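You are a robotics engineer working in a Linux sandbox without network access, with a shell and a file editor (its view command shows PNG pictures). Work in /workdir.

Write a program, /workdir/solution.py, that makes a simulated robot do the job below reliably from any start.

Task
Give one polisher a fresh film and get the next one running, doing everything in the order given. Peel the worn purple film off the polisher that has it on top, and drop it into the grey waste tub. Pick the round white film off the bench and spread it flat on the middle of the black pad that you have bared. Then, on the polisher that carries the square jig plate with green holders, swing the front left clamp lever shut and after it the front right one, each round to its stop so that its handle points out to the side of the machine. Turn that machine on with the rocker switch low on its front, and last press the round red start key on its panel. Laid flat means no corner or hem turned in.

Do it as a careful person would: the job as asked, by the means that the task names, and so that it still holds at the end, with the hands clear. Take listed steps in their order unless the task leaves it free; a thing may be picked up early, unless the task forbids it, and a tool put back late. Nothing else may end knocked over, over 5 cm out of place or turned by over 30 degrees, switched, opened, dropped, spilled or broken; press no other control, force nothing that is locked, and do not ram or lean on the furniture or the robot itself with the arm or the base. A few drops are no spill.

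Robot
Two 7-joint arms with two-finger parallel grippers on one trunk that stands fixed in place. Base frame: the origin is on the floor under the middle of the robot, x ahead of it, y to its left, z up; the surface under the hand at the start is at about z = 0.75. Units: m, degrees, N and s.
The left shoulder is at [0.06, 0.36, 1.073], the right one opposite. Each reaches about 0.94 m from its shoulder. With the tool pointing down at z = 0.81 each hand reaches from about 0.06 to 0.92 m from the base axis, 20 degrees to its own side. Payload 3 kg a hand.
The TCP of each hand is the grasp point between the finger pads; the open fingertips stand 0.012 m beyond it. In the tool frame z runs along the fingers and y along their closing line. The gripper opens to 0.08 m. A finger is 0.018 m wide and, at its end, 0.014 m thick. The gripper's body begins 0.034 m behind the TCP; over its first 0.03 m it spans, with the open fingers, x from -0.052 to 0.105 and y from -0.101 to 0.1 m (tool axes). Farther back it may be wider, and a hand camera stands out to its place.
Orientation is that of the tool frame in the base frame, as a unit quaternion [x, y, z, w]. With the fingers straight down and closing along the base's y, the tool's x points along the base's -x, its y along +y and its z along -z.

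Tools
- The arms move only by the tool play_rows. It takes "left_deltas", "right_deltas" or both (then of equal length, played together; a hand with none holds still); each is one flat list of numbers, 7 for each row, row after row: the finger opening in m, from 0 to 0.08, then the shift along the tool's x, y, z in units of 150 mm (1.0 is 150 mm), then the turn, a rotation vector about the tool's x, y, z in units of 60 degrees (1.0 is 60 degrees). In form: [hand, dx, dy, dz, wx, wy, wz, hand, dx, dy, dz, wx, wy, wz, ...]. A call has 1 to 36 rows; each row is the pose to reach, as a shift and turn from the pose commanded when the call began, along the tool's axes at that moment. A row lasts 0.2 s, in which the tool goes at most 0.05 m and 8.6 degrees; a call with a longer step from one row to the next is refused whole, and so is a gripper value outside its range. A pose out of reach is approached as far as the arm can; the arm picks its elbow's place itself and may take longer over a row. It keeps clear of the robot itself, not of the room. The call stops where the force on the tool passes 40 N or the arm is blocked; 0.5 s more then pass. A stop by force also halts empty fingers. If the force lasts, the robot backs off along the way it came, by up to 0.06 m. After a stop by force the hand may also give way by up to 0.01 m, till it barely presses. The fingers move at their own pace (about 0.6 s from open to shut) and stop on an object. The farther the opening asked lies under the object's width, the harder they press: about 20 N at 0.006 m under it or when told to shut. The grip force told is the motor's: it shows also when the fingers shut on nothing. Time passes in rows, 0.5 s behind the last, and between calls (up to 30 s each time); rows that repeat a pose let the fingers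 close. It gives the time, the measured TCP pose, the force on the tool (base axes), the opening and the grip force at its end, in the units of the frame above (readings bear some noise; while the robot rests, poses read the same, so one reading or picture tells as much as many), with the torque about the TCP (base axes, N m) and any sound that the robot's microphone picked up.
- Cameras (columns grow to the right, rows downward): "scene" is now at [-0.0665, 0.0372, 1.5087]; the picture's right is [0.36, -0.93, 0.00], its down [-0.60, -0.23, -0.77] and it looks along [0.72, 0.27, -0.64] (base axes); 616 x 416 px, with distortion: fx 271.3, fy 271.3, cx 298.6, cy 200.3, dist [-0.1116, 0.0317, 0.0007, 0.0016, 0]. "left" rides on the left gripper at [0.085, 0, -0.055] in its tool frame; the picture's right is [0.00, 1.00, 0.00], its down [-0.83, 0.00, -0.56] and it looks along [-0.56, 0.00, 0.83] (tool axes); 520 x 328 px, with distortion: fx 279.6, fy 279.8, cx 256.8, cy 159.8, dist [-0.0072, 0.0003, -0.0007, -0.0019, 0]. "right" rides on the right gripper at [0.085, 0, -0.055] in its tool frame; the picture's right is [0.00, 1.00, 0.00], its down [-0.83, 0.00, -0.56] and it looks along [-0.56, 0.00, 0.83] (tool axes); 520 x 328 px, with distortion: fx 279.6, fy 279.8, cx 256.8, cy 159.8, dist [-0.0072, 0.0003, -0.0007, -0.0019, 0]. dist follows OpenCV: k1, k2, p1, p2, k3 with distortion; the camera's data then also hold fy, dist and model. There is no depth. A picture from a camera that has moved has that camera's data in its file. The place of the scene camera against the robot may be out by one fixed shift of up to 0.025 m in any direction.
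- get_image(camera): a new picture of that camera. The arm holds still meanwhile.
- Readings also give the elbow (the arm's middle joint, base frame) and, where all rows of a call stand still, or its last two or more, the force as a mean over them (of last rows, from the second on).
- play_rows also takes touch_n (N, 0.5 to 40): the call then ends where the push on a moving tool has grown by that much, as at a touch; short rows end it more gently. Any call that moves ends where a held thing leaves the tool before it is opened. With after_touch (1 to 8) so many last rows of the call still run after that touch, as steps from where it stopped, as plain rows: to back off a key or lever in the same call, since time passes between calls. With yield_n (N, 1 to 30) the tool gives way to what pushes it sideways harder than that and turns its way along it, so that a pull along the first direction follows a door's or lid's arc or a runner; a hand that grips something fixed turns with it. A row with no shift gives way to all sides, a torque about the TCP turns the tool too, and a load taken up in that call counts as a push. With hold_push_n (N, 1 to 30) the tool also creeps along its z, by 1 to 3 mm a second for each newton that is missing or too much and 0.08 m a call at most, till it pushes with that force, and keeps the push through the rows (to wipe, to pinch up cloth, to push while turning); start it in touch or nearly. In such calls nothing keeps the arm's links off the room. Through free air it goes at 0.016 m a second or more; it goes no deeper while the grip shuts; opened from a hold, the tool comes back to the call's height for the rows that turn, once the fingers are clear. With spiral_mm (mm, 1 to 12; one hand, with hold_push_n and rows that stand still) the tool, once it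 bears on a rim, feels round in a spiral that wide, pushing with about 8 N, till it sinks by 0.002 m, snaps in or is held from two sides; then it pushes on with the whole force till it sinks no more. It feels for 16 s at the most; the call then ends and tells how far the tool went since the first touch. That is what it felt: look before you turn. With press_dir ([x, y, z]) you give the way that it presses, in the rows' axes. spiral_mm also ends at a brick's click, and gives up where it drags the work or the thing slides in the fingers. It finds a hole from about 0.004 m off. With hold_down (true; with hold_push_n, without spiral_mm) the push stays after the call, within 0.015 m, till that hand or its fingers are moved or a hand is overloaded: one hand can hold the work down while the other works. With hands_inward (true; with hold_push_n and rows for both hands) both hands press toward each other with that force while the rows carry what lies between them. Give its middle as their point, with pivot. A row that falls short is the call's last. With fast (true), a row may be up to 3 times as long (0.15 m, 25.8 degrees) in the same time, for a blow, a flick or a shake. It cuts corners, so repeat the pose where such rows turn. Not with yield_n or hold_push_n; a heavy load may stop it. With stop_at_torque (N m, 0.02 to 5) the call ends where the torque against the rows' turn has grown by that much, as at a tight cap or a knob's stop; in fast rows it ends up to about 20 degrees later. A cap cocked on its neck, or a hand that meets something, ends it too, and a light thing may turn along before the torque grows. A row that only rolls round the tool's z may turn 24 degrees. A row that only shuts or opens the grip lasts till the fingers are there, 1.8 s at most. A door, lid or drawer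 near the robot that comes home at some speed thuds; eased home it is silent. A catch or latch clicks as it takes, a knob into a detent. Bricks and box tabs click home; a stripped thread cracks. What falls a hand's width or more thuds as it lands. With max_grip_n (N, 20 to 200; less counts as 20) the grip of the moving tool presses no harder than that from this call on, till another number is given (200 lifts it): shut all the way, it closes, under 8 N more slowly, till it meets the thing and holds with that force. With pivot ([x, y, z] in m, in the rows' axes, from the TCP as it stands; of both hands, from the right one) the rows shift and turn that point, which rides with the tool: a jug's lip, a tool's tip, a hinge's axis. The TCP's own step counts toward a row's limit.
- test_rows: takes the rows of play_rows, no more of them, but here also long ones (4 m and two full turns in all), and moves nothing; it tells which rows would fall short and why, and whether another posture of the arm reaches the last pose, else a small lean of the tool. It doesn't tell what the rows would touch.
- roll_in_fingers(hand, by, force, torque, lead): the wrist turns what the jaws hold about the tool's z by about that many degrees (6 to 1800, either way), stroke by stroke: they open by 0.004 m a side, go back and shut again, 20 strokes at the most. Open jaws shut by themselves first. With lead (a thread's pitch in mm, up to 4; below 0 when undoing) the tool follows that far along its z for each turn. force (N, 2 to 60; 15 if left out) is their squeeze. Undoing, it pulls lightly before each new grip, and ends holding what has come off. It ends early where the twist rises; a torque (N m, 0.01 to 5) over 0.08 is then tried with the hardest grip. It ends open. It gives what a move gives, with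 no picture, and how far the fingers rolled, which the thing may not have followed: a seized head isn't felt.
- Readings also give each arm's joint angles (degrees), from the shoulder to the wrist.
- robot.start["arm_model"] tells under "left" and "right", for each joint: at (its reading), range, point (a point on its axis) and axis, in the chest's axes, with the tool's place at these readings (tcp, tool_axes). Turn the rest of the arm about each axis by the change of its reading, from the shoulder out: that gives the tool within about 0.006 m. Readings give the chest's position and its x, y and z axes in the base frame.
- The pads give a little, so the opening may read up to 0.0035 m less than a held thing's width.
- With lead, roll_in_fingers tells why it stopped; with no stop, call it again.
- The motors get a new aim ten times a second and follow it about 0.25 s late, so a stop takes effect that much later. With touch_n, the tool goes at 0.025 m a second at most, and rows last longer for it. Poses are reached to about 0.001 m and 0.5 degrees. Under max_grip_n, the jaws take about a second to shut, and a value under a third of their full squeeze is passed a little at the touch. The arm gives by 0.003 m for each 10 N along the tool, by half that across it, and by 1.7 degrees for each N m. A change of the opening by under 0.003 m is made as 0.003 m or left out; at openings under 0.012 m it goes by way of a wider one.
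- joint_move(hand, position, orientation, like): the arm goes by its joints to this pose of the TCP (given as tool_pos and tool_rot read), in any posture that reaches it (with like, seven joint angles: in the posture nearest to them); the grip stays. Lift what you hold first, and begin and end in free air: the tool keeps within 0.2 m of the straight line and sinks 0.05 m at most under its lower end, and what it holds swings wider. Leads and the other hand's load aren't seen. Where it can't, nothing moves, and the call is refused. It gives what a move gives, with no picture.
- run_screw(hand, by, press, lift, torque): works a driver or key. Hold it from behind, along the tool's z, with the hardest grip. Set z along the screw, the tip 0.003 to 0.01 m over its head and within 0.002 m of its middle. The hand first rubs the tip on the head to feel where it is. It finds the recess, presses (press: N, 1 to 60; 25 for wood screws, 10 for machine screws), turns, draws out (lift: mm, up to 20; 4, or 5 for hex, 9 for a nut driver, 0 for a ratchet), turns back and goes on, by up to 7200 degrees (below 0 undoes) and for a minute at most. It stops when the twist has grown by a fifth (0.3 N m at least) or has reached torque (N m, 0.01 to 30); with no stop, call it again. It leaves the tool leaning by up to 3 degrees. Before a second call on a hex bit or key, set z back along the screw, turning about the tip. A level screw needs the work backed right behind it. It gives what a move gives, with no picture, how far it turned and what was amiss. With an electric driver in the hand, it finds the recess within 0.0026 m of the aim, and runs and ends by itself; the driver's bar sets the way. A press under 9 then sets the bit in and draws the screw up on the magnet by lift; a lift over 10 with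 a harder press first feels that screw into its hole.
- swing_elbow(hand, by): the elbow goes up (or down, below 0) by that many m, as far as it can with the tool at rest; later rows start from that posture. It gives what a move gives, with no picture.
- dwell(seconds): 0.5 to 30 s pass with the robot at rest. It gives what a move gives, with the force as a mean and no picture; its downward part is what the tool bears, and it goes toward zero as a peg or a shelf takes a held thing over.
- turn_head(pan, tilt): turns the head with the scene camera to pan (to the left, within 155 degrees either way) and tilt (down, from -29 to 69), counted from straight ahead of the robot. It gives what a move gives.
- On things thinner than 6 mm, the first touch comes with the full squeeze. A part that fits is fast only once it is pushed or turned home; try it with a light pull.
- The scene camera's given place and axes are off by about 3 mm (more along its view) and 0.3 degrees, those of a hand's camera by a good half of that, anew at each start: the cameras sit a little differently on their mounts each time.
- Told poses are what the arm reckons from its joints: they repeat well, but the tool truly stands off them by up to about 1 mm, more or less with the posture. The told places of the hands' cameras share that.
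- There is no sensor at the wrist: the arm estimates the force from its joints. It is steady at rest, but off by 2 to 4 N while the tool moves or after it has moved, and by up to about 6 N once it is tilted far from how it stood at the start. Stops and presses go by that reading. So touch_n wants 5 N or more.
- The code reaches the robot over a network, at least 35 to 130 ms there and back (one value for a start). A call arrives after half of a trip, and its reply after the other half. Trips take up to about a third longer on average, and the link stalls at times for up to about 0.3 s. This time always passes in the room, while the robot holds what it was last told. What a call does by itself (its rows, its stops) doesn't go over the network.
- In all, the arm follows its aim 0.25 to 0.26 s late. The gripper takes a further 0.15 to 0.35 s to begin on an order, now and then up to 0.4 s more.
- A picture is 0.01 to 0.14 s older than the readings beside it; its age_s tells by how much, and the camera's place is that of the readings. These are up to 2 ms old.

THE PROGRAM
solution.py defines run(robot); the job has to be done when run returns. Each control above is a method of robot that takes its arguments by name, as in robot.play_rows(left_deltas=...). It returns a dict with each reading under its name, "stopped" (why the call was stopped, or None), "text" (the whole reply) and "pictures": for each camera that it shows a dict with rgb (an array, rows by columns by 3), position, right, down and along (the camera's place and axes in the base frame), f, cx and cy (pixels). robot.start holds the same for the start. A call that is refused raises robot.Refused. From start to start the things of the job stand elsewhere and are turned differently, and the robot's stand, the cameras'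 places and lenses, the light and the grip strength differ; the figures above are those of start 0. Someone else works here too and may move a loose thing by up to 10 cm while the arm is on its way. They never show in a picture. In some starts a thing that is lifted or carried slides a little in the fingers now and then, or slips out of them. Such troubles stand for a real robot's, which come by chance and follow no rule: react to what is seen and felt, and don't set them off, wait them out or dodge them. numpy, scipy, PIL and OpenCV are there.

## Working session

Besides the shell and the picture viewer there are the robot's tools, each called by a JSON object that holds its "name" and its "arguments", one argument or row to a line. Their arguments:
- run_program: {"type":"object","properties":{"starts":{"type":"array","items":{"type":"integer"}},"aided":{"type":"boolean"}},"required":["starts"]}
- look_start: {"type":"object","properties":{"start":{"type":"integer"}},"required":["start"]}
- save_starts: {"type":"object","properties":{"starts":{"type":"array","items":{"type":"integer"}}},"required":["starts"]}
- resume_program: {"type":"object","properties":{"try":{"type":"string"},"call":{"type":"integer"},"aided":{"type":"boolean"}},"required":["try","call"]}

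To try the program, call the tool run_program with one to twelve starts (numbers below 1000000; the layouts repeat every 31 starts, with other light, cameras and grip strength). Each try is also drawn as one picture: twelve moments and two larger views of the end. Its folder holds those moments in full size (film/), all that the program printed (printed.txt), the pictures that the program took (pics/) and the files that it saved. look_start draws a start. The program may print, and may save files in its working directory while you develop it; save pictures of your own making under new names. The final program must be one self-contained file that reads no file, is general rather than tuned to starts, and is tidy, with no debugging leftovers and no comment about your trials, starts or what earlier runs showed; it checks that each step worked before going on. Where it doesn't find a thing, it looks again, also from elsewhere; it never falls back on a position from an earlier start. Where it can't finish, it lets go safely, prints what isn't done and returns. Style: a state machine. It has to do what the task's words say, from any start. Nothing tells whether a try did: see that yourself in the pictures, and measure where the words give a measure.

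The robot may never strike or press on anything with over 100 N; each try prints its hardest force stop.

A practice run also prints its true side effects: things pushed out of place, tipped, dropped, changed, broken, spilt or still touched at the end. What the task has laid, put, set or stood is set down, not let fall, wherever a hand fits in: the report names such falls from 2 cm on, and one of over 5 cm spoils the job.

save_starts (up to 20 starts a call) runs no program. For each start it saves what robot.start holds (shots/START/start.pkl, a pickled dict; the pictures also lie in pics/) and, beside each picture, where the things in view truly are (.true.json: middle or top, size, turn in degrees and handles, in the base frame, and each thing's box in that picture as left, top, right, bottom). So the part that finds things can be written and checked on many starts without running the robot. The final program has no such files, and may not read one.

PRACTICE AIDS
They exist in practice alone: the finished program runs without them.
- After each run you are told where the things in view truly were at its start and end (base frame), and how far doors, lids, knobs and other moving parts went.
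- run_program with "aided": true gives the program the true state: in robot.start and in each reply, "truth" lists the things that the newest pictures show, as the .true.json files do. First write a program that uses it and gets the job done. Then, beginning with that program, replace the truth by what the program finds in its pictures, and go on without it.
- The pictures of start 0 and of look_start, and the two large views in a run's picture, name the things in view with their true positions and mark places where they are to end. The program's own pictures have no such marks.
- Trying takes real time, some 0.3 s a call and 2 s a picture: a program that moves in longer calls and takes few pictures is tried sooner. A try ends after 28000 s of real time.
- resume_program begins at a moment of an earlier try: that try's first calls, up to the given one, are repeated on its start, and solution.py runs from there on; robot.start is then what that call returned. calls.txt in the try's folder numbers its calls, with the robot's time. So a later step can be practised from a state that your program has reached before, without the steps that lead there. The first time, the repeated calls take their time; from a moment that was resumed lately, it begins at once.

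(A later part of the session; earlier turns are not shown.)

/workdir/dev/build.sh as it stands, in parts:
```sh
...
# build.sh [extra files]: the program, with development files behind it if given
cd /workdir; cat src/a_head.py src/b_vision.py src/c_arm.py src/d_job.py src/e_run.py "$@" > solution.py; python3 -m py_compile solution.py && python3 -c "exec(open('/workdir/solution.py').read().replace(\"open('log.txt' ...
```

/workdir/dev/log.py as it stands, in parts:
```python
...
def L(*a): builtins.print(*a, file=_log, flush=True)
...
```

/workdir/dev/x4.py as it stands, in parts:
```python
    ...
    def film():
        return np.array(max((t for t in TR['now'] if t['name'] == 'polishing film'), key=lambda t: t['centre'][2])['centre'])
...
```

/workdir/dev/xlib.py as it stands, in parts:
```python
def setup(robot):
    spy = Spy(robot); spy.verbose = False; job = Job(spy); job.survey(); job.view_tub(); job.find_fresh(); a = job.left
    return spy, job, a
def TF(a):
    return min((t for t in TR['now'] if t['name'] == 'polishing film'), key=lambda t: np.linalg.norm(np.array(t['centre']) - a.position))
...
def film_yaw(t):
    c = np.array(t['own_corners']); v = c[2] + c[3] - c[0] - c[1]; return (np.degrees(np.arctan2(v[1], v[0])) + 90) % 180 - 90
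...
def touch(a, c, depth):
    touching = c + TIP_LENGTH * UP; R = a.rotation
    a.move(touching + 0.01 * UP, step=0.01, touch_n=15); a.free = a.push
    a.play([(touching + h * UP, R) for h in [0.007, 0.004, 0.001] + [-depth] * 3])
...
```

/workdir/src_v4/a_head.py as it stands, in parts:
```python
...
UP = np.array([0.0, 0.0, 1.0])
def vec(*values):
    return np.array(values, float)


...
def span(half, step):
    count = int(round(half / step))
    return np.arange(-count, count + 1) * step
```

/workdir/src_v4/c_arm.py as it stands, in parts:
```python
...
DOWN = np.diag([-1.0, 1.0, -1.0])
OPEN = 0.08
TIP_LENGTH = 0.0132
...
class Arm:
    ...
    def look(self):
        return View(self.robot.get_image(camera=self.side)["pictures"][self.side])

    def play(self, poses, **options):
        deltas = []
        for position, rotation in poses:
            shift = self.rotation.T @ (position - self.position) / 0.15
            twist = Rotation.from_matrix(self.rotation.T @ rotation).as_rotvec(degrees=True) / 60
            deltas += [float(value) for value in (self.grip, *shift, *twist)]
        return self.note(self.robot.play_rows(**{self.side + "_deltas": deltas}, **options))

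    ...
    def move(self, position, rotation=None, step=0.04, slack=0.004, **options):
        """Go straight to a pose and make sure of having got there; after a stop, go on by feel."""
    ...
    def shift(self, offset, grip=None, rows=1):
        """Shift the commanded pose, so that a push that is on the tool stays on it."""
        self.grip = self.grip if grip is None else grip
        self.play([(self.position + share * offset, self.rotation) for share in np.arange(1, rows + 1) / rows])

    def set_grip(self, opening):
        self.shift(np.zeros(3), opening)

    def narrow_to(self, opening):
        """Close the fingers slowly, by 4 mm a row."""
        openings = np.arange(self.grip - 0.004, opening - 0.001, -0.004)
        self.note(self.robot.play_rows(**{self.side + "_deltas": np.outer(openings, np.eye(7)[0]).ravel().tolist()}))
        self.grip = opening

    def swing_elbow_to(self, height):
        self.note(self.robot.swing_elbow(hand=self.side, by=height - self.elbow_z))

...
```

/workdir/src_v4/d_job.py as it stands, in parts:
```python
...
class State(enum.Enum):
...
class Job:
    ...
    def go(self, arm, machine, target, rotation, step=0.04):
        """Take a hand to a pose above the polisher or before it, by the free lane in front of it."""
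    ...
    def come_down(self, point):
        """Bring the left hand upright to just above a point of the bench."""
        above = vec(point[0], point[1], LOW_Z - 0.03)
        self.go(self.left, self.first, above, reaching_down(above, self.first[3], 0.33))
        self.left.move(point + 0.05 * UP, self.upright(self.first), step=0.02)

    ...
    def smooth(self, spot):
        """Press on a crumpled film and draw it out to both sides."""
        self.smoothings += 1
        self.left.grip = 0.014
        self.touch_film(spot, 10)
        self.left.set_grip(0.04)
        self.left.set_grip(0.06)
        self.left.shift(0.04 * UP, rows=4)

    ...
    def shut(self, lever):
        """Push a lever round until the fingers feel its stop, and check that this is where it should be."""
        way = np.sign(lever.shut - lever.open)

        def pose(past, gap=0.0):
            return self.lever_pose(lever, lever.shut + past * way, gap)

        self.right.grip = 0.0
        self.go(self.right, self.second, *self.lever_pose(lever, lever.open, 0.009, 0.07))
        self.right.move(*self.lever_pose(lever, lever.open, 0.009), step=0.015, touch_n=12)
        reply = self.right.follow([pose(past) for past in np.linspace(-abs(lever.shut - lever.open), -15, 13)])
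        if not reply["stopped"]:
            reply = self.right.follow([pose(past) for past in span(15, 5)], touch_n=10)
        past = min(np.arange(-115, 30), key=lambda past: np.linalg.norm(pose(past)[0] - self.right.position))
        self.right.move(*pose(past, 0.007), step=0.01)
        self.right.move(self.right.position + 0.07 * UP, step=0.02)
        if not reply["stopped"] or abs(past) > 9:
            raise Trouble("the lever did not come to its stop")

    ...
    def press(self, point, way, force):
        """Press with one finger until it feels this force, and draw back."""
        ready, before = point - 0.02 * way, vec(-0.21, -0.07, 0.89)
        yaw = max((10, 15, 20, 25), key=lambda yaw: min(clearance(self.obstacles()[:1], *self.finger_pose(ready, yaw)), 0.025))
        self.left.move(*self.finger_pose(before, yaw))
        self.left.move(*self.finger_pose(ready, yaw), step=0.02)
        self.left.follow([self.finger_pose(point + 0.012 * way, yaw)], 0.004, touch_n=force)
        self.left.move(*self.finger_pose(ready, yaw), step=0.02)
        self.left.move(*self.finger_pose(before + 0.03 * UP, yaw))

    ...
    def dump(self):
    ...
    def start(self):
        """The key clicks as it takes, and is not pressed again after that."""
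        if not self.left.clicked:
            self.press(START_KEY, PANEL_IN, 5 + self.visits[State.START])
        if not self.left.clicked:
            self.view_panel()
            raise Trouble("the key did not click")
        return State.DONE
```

```bash
cd /workdir; cat runs/031_*/log.txt | grep '^X B' | cut -c1-260; echo; cat runs/039_*/log.txt | grep '^X ' | cut -c1-260; echo; for d in runs/033_*; do echo $d; sed -n '/STATE pick/,/STATE centre/p' $d/log.txt | sed 's/ q \[[^]]*\]//' | grep -A7 ' l n6 .* 0\.76[0-9]*\]' | cut -c1-150 | head -8;  done
```

```text
X B HELD dent 0>5 off [0 1] | 2N y-1 t0 c0,0,0,0 o1.00 | 2N y-1 t19 c11,0,5,0 o1.00 | 3N y-2 t28 c15,0,12,0 o0.87 | -2N y6 t36 c4,0,7,0 o0.90 | -2N y7 t42 c3,0,14,0 o0.81 | -2N y6 t63 c3,19,37,18 o0.71 | H t60 c2,12,35,15 o0.73 | E t5 c0,2,0,0 o1.00
X B HELD dent 0>2 off [1 0] | 2N y0 t0 c0,0,0,0 o1.00 | 2N y-1 t14 c0,0,0,0 o1.00 | 2N y-1 t22 c0,1,0,1 o0.89 | -1N y0 t29 c0,0,0,0 o0.79 | -2N y-1 t36 c0,0,0,0 o0.64 | -2N y-2 t57 c19,12,26,19 o0.55 | H t52 c19,10,23,14 o0.57 | E t2 c0,0,2,0 o1.00
X B HELD dent 2>2 off [-1  0] | 6N y-0 t2 c0,0,0,0 o1.00 | 7N y1 t15 c0,0,0,0 o1.00 | 4N y1 t22 c0,1,0,1 o0.89 | 0N y1 t33 c0,0,0,0 o0.75 | -0N y2 t42 c2,1,0,0 o0.62 | -1N y-0 t58 c28,19,20,10 o0.52 | H t55 c25,16,18,9 o0.57 | E t2 c0,0,0,0 o1.00
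X B HELD dent 0>3 off [1 0] | 15N y0 t0 c0,0,0,0 o1.00 | 5N y-3 t12 c0,0,0,0 o1.00 | 6N y-2 t22 c0,0,0,1 o0.90 | -3N y-3 t35 c2,0,0,0 o0.87 | -0N y-2 t49 c15,2,0,0 o0.72 | -2N y-3 t68 c35,28,10,12 o0.60 | H t66 c33,26,9,9 o0.61 | E t3 c0,0,0,0 o1.00
X B HELD dent 3>3 off [0 1] | 1N y0 t3 c0,0,0,0 o1.00 | 3N y0 t20 c0,0,0,0 o0.97 | 3N y1 t28 c0,0,0,0 o0.83 | -2N y1 t37 c1,0,1,0 o0.75 | -1N y-2 t44 c7,0,0,0 o0.67 | -2N y-3 t61 c29,23,20,20 o0.59 | H t59 c27,20,17,18 o0.60 | E t3 c0,0,0,0 o1.00
X B HELD dent 3>3 off [ 1 -2] | 14N y2 t3 c0,0,1,0 o1.00 | 5N y1 t21 c0,0,0,0 o0.98 | 4N y2 t29 c0,0,1,1 o0.83 | -1N y-0 t42 c1,2,1,0 o0.77 | -0N y-1 t53 c15,6,1,0 o0.67 | -0N y-3 t68 c35,27,13,13 o0.58 | H t66 c33,25,11,11 o0.60 | E t3 c0,0,0,0 o1.00
X B HELD dent 3>3 off [2 1] | 1N y-1 t3 c0,0,0,0 o1.00 | 4N y-0 t20 c0,0,0,0 o0.93 | 4N y-0 t27 c0,0,0,0 o0.84 | -2N y1 t37 c1,0,0,0 o0.72 | -2N y-1 t43 c7,0,0,0 o0.64 | -1N y-3 t64 c34,24,17,19 o0.60 | H t61 c31,21,15,17 o0.60 | E t3 c0,0,0,0 o1.00
X B HELD dent 3>4 off [ 0 -1] | 1N y1 t3 c0,0,1,0 o1.00 | 4N y2 t21 c0,0,0,0 o0.94 | 5N y2 t27 c0,0,0,1 o0.82 | -1N y1 t41 c2,0,0,0 o0.74 | -1N y-2 t51 c11,4,0,0 o0.57 | -2N y-3 t77 c44,35,3,3 o0.55 | H t73 c41,30,4,3 o0.57 | E t4 c0,0,0,0 o1.00
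X B HELD dent 0>0 off [3 2] | 2N y-2 t0 c0,0,0,0 o1.00 | 2N y-3 t14 c0,0,0,0 o1.00 | 2N y-4 t22 c0,1,0,0 o0.94 | -1N y-4 t27 c0,0,0,0 o0.84 | -2N y-2 t35 c3,0,0,1 o0.66 | -2N y-2 t56 c25,16,12,22 o0.51 | H t61 c25,24,16,16 o0.45 | E t0 c0,0,0,0 o1.00
X B HELD dent 6>6 off [1 1] | 5N y-1 t5 c0,1,0,0 o1.00 | 7N y-1 t20 c0,0,0,0 o0.98 | 4N y-1 t26 c0,0,0,0 o0.86 | 0N y-2 t37 c1,0,1,0 o0.74 | -1N y1 t42 c0,0,4,0 o0.64 | -1N y2 t57 c19,20,27,19 o0.59 | H t65 c2,1,39,16 o0.66 | E t6 c0,4,1,0 o1.00
X B HELD dent 4>4 off [ 2 -1] | 5N y1 t3 c3,0,0,1 o1.00 | 7N y1 t19 c0,0,0,0 o0.99 | 7N y0 t26 c0,0,0,1 o0.87 | 2N y0 t34 c0,0,0,0 o0.76 | 2N y0 t42 c1,3,0,0 o0.62 | 2N y0 t62 c24,27,19,14 o0.48 | H t60 c22,25,17,14 o0.51 | E t4 c1,2,3,1 o1.00
X B HELD dent 4>4 off [ 3 -2] | 3N y2 t3 c3,0,0,1 o1.00 | 4N y2 t19 c0,0,0,0 o0.98 | 4N y1 t26 c0,0,0,1 o0.84 | -1N y-0 t32 c0,0,1,0 o0.77 | -2N y-0 t41 c0,0,5,0 o0.63 | -2N y-0 t69 c10,15,32,27 o0.46 | H t67 c12,14,29,26 o0.47 | E t4 c4,3,3,1 o1.00
X B HELD dent 6>6 off [0 0] | 3N y0 t6 c2,3,0,1 o1.00 | 2N y0 t19 c0,0,0,0 o0.97 | 2N y-1 t26 c0,0,0,1 o0.85 | -0N y-1 t32 c0,0,0,0 o0.75 | -0N y-1 t39 c0,1,1,0 o0.60 | -1N y1 t59 c21,25,22,17 o0.48 | H t58 c21,22,21,18 o0.48 | E t6 c1,3,1,2 o1.00
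X B HELD dent 6>6 off [ 2 -1] | 4N y1 t6 c1,3,0,1 o1.00 | 4N y1 t19 c0,0,0,0 o0.98 | 4N y-0 t26 c0,0,0,1 o0.85 | -0N y-0 t32 c0,0,0,0 o0.75 | -1N y-1 t39 c0,1,1,0 o0.60 | -2N y-0 t58 c21,23,22,16 o0.49 | H t56 c19,21,20,14 o0.51 | E t6 c1,3,1,2 o1.00
X B HELD dent 5>4 off [2 0] | 6N y0 t6 c2,0,2,3 o1.00 | 5N y1 t18 c0,0,0,0 o0.96 | 5N y0 t25 c0,0,0,1 o0.87 | 0N y-1 t30 c0,0,0,0 o0.75 | -1N y-2 t38 c0,0,0,0 o0.60 | -0N y0 t58 c21,23,21,15 o0.51 | H t57 c20,22,20,15 o0.50 | E t4 c0,3,1,0 o1.00

X V2 HELD dent 0>5 off [1 0] | 9N y-0 t0 c0,0,0,0 o1.00 | 8N y-0 t16 c0,0,0,0 o1.00 | 2N y1 t25 c0,0,0,0 o0.89 | -3N y4 t57 c3,24,30,16 o0.71 | H t59 c0,4,30,15 o0.71 | E t5 c2,0,0,0 o1.00
X V3 HELD dent 5>8 off [0 0] | 9N y-0 t6 c1,1,0,0 o1.00 | 9N y-0 t16 c0,1,0,0 o0.98 | 5N y-1 t26 c0,1,0,0 o0.88 | 1N y5 t54 c11,10,21,14 o0.71 | H t53 c2,2,31,9 o0.84 | E t8 c1,3,0,0 o1.00
X V1 LOST dent 0>1 off [0 1] | 7N y-1 t0 c0,0,0,0 o1.00 | 7N y-2 t21 c9,0,14,0 o0.95 | 2N y4 t27 c1,0,6,0 o0.98 | -2N y9 t1 c0,1,0,0 o1.00 | H t1 c0,1,0,0 o1.00 | E t1 c0,1,0,0 o1.00
X V2 HELD dent 1>6 off [3 0] | 8N y0 t3 c0,1,0,0 o1.00 | 7N y0 t15 c0,0,0,0 o1.00 | 3N y0 t22 c0,0,0,1 o0.88 | -1N y-1 t59 c17,11,26,22 o0.56 | H t56 c14,6,26,15 o0.61 | E t6 c1,3,2,0 o1.00
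X V3 HELD dent 6>5 off [ 0 -1] | 10N y1 t6 c1,3,2,0 o1.00 | 9N y-0 t16 c0,0,0,0 o1.00 | 4N y-0 t25 c0,0,0,0 o0.90 | 0N y4 t71 c1,1,33,31 o0.71 | H t64 c0,3,29,24 o0.75 | E t5 c3,1,0,0 o1.00
X V4 HELD dent 5>7 off [ 2 -1] | 4N y1 t6 c3,2,0,0 o1.00 | 4N y-0 t19 c0,0,0,0 o0.95 | 3N y3 t22 c0,0,0,0 o0.95 | -3N y4 t60 c3,9,26,21 o0.65 | H t59 c2,9,25,18 o0.66 | E t7 c2,0,1,0 o1.00
X V1 HELD dent 7>7 off [1 0] | 8N y0 t7 c2,0,1,0 o1.00 | 8N y0 t22 c0,0,0,0 o0.96 | 4N y-1 t31 c1,0,0,0 o0.84 | -0N y5 t74 c2,2,47,26 o0.63 | H t71 c3,2,44,22 o0.65 | E t7 c2,0,2,0 o1.00
X V2 HELD dent 7>7 off [3 0] | 7N y0 t7 c2,0,1,0 o1.00 | 5N y-1 t18 c0,0,0,0 o1.00 | 2N y-1 t27 c0,0,0,0 o0.87 | -2N y4 t70 c1,1,42,23 o0.70 | H t63 c3,3,35,16 o0.72 | E t7 c2,0,2,0 o1.00
X V3 LOST dent 7>8 off [-1 -1] | 8N y2 t7 c2,0,1,0 o1.00 | 7N y1 t18 c0,1,0,0 o1.00 | 2N y-0 t26 c0,1,0,0 o0.87 | -2N y7 t61 c3,2,34,19 o0.75 | H t8 c0,0,3,0 o1.00 | E t8 c0,0,3,0 o1.00
X V1 HELD dent 0>10 off [3 0] | 8N y-0 t0 c0,0,0,0 o1.00 | 10N y2 t20 c6,0,12,0 o0.94 | 4N y1 t26 c10,1,15,0 o0.85 | -1N y1 t58 c30,16,20,12 o0.54 | H t55 c30,11,18,12 o0.58 | E t10 c3,0,10,2 o1.00
X V4 HELD dent 0>10 off [ 1 -1] | 5N y1 t0 c0,0,0,0 o1.00 | 6N y2 t19 c0,0,0,0 o0.97 | 5N y2 t24 c0,0,0,0 o0.86 | -2N y-2 t70 c33,32,10,10 o0.65 | H t68 c32,31,8,10 o0.65 | E t10 c0,0,1,0 o1.00

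runs/033_start104
   33 l n6  [0.438, 0.4415, 0.763] F [-1.2, 0.0, 4.8] g 0.0103    film [0.44, 0.4, 0.75] top 0.750 c [0, 0, 0, 0] o 1.00
   34 l n12 [0.4378, 0.4814, 0.7631] F [-0.2, -2.3, 4.5] g 0.0103    film [0.44, 0.44, 0.75] top 0.750 c [0, 0, 0, 0] o 1.00
   35 l n4  [0.4373, 0.4814, 0.7869] F [0.3, -0.1, -0.3] g 0.0103    film [0.44, 0.44, 0.75] top 0.750 c [0, 0, 0, 0] o 1.00
STATE find_fresh t=62
   36 swing_elbow 0.22899999999999987 [0.2272, 0.3588, 1.3541] 
   37 l n5  [0.4725, 0.4821, 0.93] F [0.4, -0.7, 1.3] g 0.0796    film [0.44, 0.44, 0.75] top 0.750 c [0, 0, 0, 0] o 1.00
   38 l n7  [0.4746, 0.3381, 1.0797] F [-0.9, -0.8, 0.4] g 0.0796    film [0.413, 0.23, 0.768] top 0.792 c [-10, -13, 8, 1] o 0.99
   39 image left
runs/033_start105
   34 l n6  [0.5428, 0.3983, 0.7634] F [-0.2, -1.5, 1.9] g 0.0796    film [0.54, 0.4, 0.75] top 0.750 c [0, 0, 0, 0] o 1.00
   35 l n3  [0.543, 0.3984, 0.7633] F [0.4, -1.3, 2.1] g 0.068    film [0.54, 0.401, 0.756] top 0.767 c [-6, -6, -6, -6] o 0.99
   36 l n3  [0.5425, 0.3984, 0.7633] F [1.1, 0.0, 1.6] g 0.0544    film [0.54, 0.4, 0.759] top 0.775 c [-9, -9, -9, -8] o 0.86
   37 l n1  [0.5427, 0.3983, 0.7656] F [1.0, -0.7, -1.1] g 0.0444    film [0.54, 0.399, 0.764] top 0.781 c [-14, -14, -14, -14] o 0.77
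   38 l n1  [0.5427, 0.3979, 0.7689] F [1.6, -1.3, -0.4] g 0.0288    film [0.54, 0.398, 0.768] top 0.788 c [-18, -16, -15, -18] o 0.60
   39 l n3  [0.5428, 0.3986, 0.7901] F [-0.3, -0.7, -1.1] g 0.0284    film [0.54, 0.399, 0.787] top 0.808 c [-18, -13, -14, -20] o 0.45
   40 image left
  FIT FILM [0.5718 0.3673 0.75   0.    ] match 0.22 err [ 31.8 -32.7]
runs/033_start106
   33 l n6  [0.4393, 0.4918, 0.763] F [-1.0, -1.0, 2.4] g 0.0097    film [0.44, 0.45, 0.75] top 0.750 c [0, 0, 0, 0] o 1.00
   34 l n12 [0.4399, 0.5306, 0.7631] F [1.2, -2.3, 6.1] g 0.0096    film [0.44, 0.489, 0.75] top 0.750 c [0, 0, 0, 0] o 1.00
   35 l n4  [0.4391, 0.5314, 0.7863] F [0.4, 0.3, -1.3] g 0.0097    film [0.44, 0.489, 0.75] top 0.750 c [0, 0, 0, 0] o 1.00
STATE find_fresh t=58
   36 swing_elbow 0.23899999999999988 [0.2261, 0.4019, 1.3512] 
   37 l n5  [0.4755, 0.5313, 0.9304] F [-0.2, -0.4, -1.4] g 0.08    film [0.44, 0.489, 0.75] top 0.750 c [0, 0, 0, 0] o 1.00
   38 l n7  [0.4734, 0.3904, 1.0799] F [-0.3, -1.0, -2.2] g 0.08    film [0.425, 0.297, 0.77] top 0.795 c [-8, -7, -3, 5] o 0.89
   39 image left
runs/033_start113
   33 l n6  [0.439, 0.3706, 0.7633] F [-1.4, -1.0, 1.5] g 0.0093    film [0.441, 0.35, 0.75] top 0.750 c [0, 0, 0, 0] o 1.00
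   34 l n3  [0.4391, 0.3706, 0.7632] F [-2.1, -1.8, 4.7] g 0.0093    film [0.441, 0.35, 0.75] top 0.750 c [0, 0, 0, 0] o 1.00
   35 l n5  [0.4492, 0.3806, 0.763] F [-2.5, -1.5, 4.4] g 0.0093    film [0.45, 0.36, 0.75] top 0.750 c [0, 0, 0, 0] o 1.00
   36 l n4  [0.4488, 0.3804, 0.786] F [0.0, 0.4, -2.1] g 0.0093    film [0.45, 0.36, 0.75] top 0.750 c [0, 0, 0, 0] o 1.00
STATE find_fresh t=59
   37 swing_elbow 0.18709999999999982 [0.2192, 0.3101, 1.354] 
   38 l n5  [0.4749, 0.3811, 0.9304] F [-1.0, -0.7, -1.9] g 0.08    film [0.45, 0.36, 0.75] top 0.750 c [0, 0, 0, 0] o 1.00
   39 l n6  [0.4749, 0.2882, 1.0802] F [-0.6, -1.3, -0.9] g 0.08    film [0.421, 0.167, 0.772] top 0.794 c [3, -3, -1, -6] o 0.90
runs/033_start115
runs/033_start95
   34 l n6  [0.3412, 0.401, 0.7633] F [0.0, 0.2, 1.4] g 0.08    film [0.34, 0.4, 0.75] top 0.750 c [0, 0, 0, 0] o 1.00
   35 l n3  [0.3413, 0.4013, 0.7632] F [-0.6, 0.2, 3.6] g 0.0678    film [0.34, 0.402, 0.755] top 0.772 c [-5, -3, -5, 9] o 0.96
   36 l n3  [0.3416, 0.402, 0.7634] F [-0.4, 0.5, 3.3] g 0.0549    film [0.34, 0.4, 0.758] top 0.782 c [-6, -7, -5, 7] o 0.90
   37 l n1  [0.3418, 0.4014, 0.7653] F [0.0, 0.4, 0.0] g 0.0449    film [0.34, 0.384, 0.753] top 0.762 c [1, -2, 1, 8] o 1.00
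   38 l n1  [0.3416, 0.4012, 0.7683] F [-0.3, -0.4, 2.4] g 0.0298    film [0.34, 0.384, 0.753] top 0.762 c [1, -2, 1, 8] o 1.00
   39 l n3  [0.341, 0.4014, 0.79] F [-0.6, 0.7, 0.8] g 0.0298    film [0.34, 0.384, 0.753] top 0.762 c [1, -2, 1, 8] o 1.00
   40 image left
  FIT FILM [0.3419 0.3846 0.75   0.    ] match 0.69 err [1.9 0.6]
runs/033_start98
   34 l n6  [0.3896, 0.4, 0.7635] F [-0.6, -1.7, 5.5] g 0.0801    film [0.39, 0.4, 0.75] top 0.750 c [0, 0, 0, 0] o 1.00
   35 l n3  [0.3897, 0.4002, 0.7636] F [-0.7, -1.3, 4.2] g 0.0669    film [0.39, 0.4, 0.756] top 0.767 c [-6, -6, -6, -6] o 0.96
   36 l n3  [0.3898, 0.4005, 0.7637] F [-0.6, -1.2, 4.3] g 0.0557    film [0.39, 0.4, 0.758] top 0.773 c [-8, -8, -8, -8] o 0.85
   37 l n1  [0.3902, 0.4006, 0.7652] F [-0.5, -0.8, 0.9] g 0.0445    film [0.391, 0.401, 0.763] top 0.785 c [-11, -13, -13, -13] o 0.75
   38 l n1  [0.39, 0.3997, 0.7684] F [-1.2, -0.5, 0.8] g 0.0283    film [0.391, 0.4, 0.767] top 0.789 c [-14, -17, -17, -17] o 0.60
   39 l n3  [0.3899, 0.4, 0.7899] F [-0.2, -1.8, 0.0] g 0.0283    film [0.394, 0.4, 0.785] top 0.813 c [-3, -13, -18, -27] o 0.51
   40 image left
  FIT FILM [0.4236 0.4311 0.75   0.    ] match 0.07 err [29.6 31.1]
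runs/033_start99
   38 l n6  [0.4891, 0.3985, 0.7638] F [-0.4, -1.3, 4.9] g 0.0799    film [0.49, 0.401, 0.75] top 0.750 c [0, 0, 0, 0] o 1.00
   39 l n3  [0.4892, 0.3987, 0.7638] F [-0.5, -0.8, 5.0] g 0.0667    film [0.49, 0.401, 0.755] top 0.765 c [-5, -5, -5, -5] o 1.00
   40 l n3  [0.4895, 0.3982, 0.7638] F [-1.2, -0.7, 7.1] g 0.0551    film [0.49, 0.4, 0.757] top 0.772 c [-7, -6, -7, -6] o 0.90
   41 l n1  [0.4889, 0.3982, 0.7653] F [-0.5, -0.6, 1.9] g 0.0452    film [0.49, 0.4, 0.761] top 0.780 c [-11, -11, -11, -11] o 0.80
   42 l n1  [0.4889, 0.3984, 0.7682] F [0.0, -0.2, 0.5] g 0.0274    film [0.489, 0.399, 0.766] top 0.786 c [-16, -16, -15, -16] o 0.64
   43 l n3  [0.4887, 0.3984, 0.79] F [1.2, -0.7, -0.1] g 0.0267    film [0.49, 0.399, 0.784] top 0.808 c [-16, -22, -8, -15] o 0.52
   44 image left
  FIT FILM [0.5066 0.3654 0.75   0.    ] match 0.05 err [ 16.6 -33.6]
```

```bash
cd /workdir; for d in runs/03[03]_* runs/040_*; do echo "$(basename $d) $(sed -n '/STATE left_lever/,/STATE switch_on/p' $d/log.txt | grep -o 'FIT PANEL.*\|STOP.\{18\}\|heard: [a-z]*\|STATE right' | sed 's/FIT PANEL \[[^]]*\]//; s/STOP stopped in row/S/' | head -8 | tr '\n' ' ')"; done; echo; for d in runs/03[03]_* runs/040_*; do echo "$(basename $d) $(sed -n '/STATE switch_on/,$p' $d/log.txt | grep -o 'err .*\|STOP.\{18\}\|heard: [a-z]*\|STATE start' | sed 's/STOP stopped in row/S/' | head -12 | tr '\n' ' ')"; done
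```

```text
030_start42  match 0.99 err [-1.4  2.8] S 8  heard: click STATE right S 8  heard: click 
030_start44  match 1.00 err [-0.4  2.2] S 7  heard: click STATE right S 8  heard: click 
030_start47  match 0.99 err [-2.6  0.8] S 8  heard: click STATE right S 8  heard: click 
030_start51  match 1.00 err [-2.7 -0.1] S 7  heard: click STATE right S 8  heard: click 
030_start54  match 1.00 err [-2.4 -0.9] S 7  heard: click STATE right S 8  heard: click 
030_start59  match 1.00 err [-4.1  1.8] S 7  heard: click STATE right S 8  heard: click 
033_start104  match 0.99 err [-0.2  2.9] S 7  heard: click STATE right S 8  heard: click 
033_start105  match 0.99 err [-0.7  1.2] S 7  heard: click STATE right S 8  heard: click 
033_start106  match 0.99 err [-3.1  0.4] S 8  heard: click STATE right S 8  heard: click 
033_start113  match 0.99 err [2.3 2.4] S 7  heard: click STATE right S 7  heard: click 
033_start115 
033_start95 
033_start98  match 1.00 err [0.2 0.7] S 7  heard: click STATE right S 7  heard: click 
033_start99  match 1.00 err [-1.4  3.4] S 7  heard: click STATE right S 7  heard: click 
040_start102  match 0.99 err [-4.4  2.3] S 8  heard: click STATE right S 8  heard: click 
040_start115  match 0.99 err [-1.   2.1] S 7  heard: click STATE right S 8  heard: click 
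040_start219  match 1.00 err [-1.8  1.1] S 7  heard: click STATE right S 8  heard: click 
040_start221  match 1.00 err [-1.  -0.2] S 7  heard: click STATE right S 8  heard: click 
040_start228  match 1.00 err [-1.7  2.4] S 7  heard: click STATE right S 8  heard: click 
040_start237  match 0.99 err [-4.5 -0.5] S 8  heard: click STATE right S 8  heard: click STATE right S 8  
040_start250 
040_start95  match 1.00 err [ 0.4 -0.4] S 7  heard: click STATE right S 7  heard: click 

030_start42 err [-3.4  1.8] S 8  heard: click err [-3.2  1.9] STATE start S 8  heard: click 
030_start44 err [0.9 0.7] S 8  heard: click err [0.7 0.6] STATE start S 8  heard: click 
030_start47 err [ 0.3 -1.3] S 7  heard: click err [-0.6 -1. ] STATE start S 7  heard: click 
030_start51 err [-1.6  2.7] S 8  heard: click err [-2.6  2.6] STATE start S 8  heard: click 
030_start54 err [-4.4  2.1] S 9  heard: click err [-4.3  2.4] STATE start S 8  heard: click 
030_start59 err [-4.8  2.1] S 10 heard: click err [-5.2  2. ] STATE start S 8  heard: click 
033_start104 err [-7.   1.8] S 10 heard: click err [-5.3  1.7] STATE start S 8  heard: click 
033_start105 err [1.4 0.3] S 7  heard: click err [0.5 0.2] STATE start S 7  heard: click 
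033_start106 err [-3.   3.3] S 8  heard: click err [-2.9  3.4] STATE start S 8  heard: click 
033_start113 err [-4.1  2.4] S 10 heard: click err [-5.   2.9] STATE start S 8  heard: click 
033_start115 
033_start95 
033_start98 err [-2.   1.2] S 9  heard: click err [-3.1  0.7] STATE start S 8  heard: click 
033_start99 err [-4.3 -0.7] S 8  heard: click err [-4.7 -0.8] STATE start S 8  heard: click 
040_start102 err [-1.2  2.4] S 8  heard: click err [-0.7  2.3] STATE start S 7  heard: click 
040_start115 err [-7.5  2.6] S 10 heard: click err [-7.9  2.6] STATE start S 9  heard: click 
040_start219 err [-4.2  4.7] S 10 heard: click err [-5.  5.] STATE start S 8  heard: click 
040_start221 err [-10.3   3.2] heard: click err [-11.3   3.6] STATE start S 9  heard: click 
040_start228 err [-8.8  1.3] heard: click err [-9.   1.6] STATE start S 9  heard: click 
040_start237 
040_start250 
040_start95 err [-1.2  2.9] S 9  heard: click err [-1.8  2.7] STATE start S 8  heard: click 
```

```bash
cd /workdir; python3 - <<'EOF'
import re
p='src/d_job.py'; s=open(p).read()
s=s.replace("""        self.left.set_grip(0.04)
        self.left.set_grip(0.0)
        self.left.shift(0.035 * UP, rows=5)""","""        self.left.set_grip(0.04)
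        self.left.set_grip(0.008)
        self.left.shift(0.035 * UP, rows=5)""")
s=s.replace("""        self.right.grip = 0.0
        self.go(""","""        self.right.grip, self.right.clicked = 0.0, False
        self.go(""")
s=s.replace("for past in span(15, 5)], touch_n=10)","for past in range(-15, 30, 5)], touch_n=10)")
s=s.replace("""        if not reply["stopped"] or abs(past) > 9:""","""        if not reply["stopped"] or abs(past) > (20 if self.right.clicked else 12):""")
s=s.replace("point + 0.012 * way","point + 0.022 * way")
s=s.replace("PANEL_IN, 5 + self.visits[State.START]","PANEL_IN, 7 + self.visits[State.START]")
open(p,'w').write(s)
EOF
cat > dev/x16.py <<'EOF'
import json, pickle
def run(robot):
    spy, job, a = setup(robot); data = []
    home = job.film.copy(); job.come_down(home); a.look(); rng = np.random.default_rng(int(abs(spy.start['left_tool_pos'][1]) * 1e4) + int(home[0] * 1e6))
    a.move(home + 0.033 * UP); a.swing_elbow_to(1.12)
    def shot(): return {k: v for k, v in spy.get_image(camera='left')['pictures']['left'].items()}
    for n in range(22):
        t = TF(a); before = t['top_z'] - 0.75
        if before > 0.006: break
        if np.linalg.norm((np.array(t['centre']) - home)[:2]) > 0.012:
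            c = np.array(t['centre']); c[2] = 0.75; a.grip = 0.06; a.move(c + 0.025 * UP, DOWN); touch(a, c, 0.001); a.shift(home - c, rows=8); a.shift(0.01 * UP, rows=2); t = TF(a)
        yaw = film_yaw(t)
        if abs(yaw) > 15: break
        off = vec(rng.uniform(-0.005, 0.004), rng.uniform(-0.002, 0.003), 0); c = np.array(t['centre']) + off; c[2] = 0.75
        depth = float(rng.choice([0.001, 0.0015]))
        R = DOWN; a.grip = OPEN; a.move(c + 0.0235 * UP, R, step=0.02); free = a.push; touching = c + TIP_LENGTH * UP
        r = a.play([(touching + h * UP, R) for h in [0.007, 0.004, 0.001] + [-depth] * 3]); F = r['left_mean force'][2] - free
        p0 = shot(); t0 = TF(a)
        a.narrow_to(0.068); p1 = shot(); t1 = TF(a); pos = a.position.copy()
        a.set_grip(OPEN); a.shift(0.01 * UP, rows=2); t2 = TF(a)
        rec = dict(n=n, before=round(before * 1e3), yaw=round(yaw), dx=round(off[0] * 1e3, 1), dy=round(off[1] * 1e3, 1), depth=depth * 1e3, F=round(F, 1), top=round((t1['top_z'] - 0.75) * 1e3),
              c=[round((p[2] - 0.75) * 1e3) for p in t1['own_corners']], after=round((t2['top_z'] - 0.75) * 1e3))
        L('X', json.dumps(rec)); data.append(dict(rec=rec, p0=p0, p1=p1, t0=t0, t1=t1, pos=pos))
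        pickle.dump(data, open('onsets.pkl', 'wb'))
EOF
dev/build.sh dev/log.py dev/xlib.py dev/x16.py
```

```text
built
```

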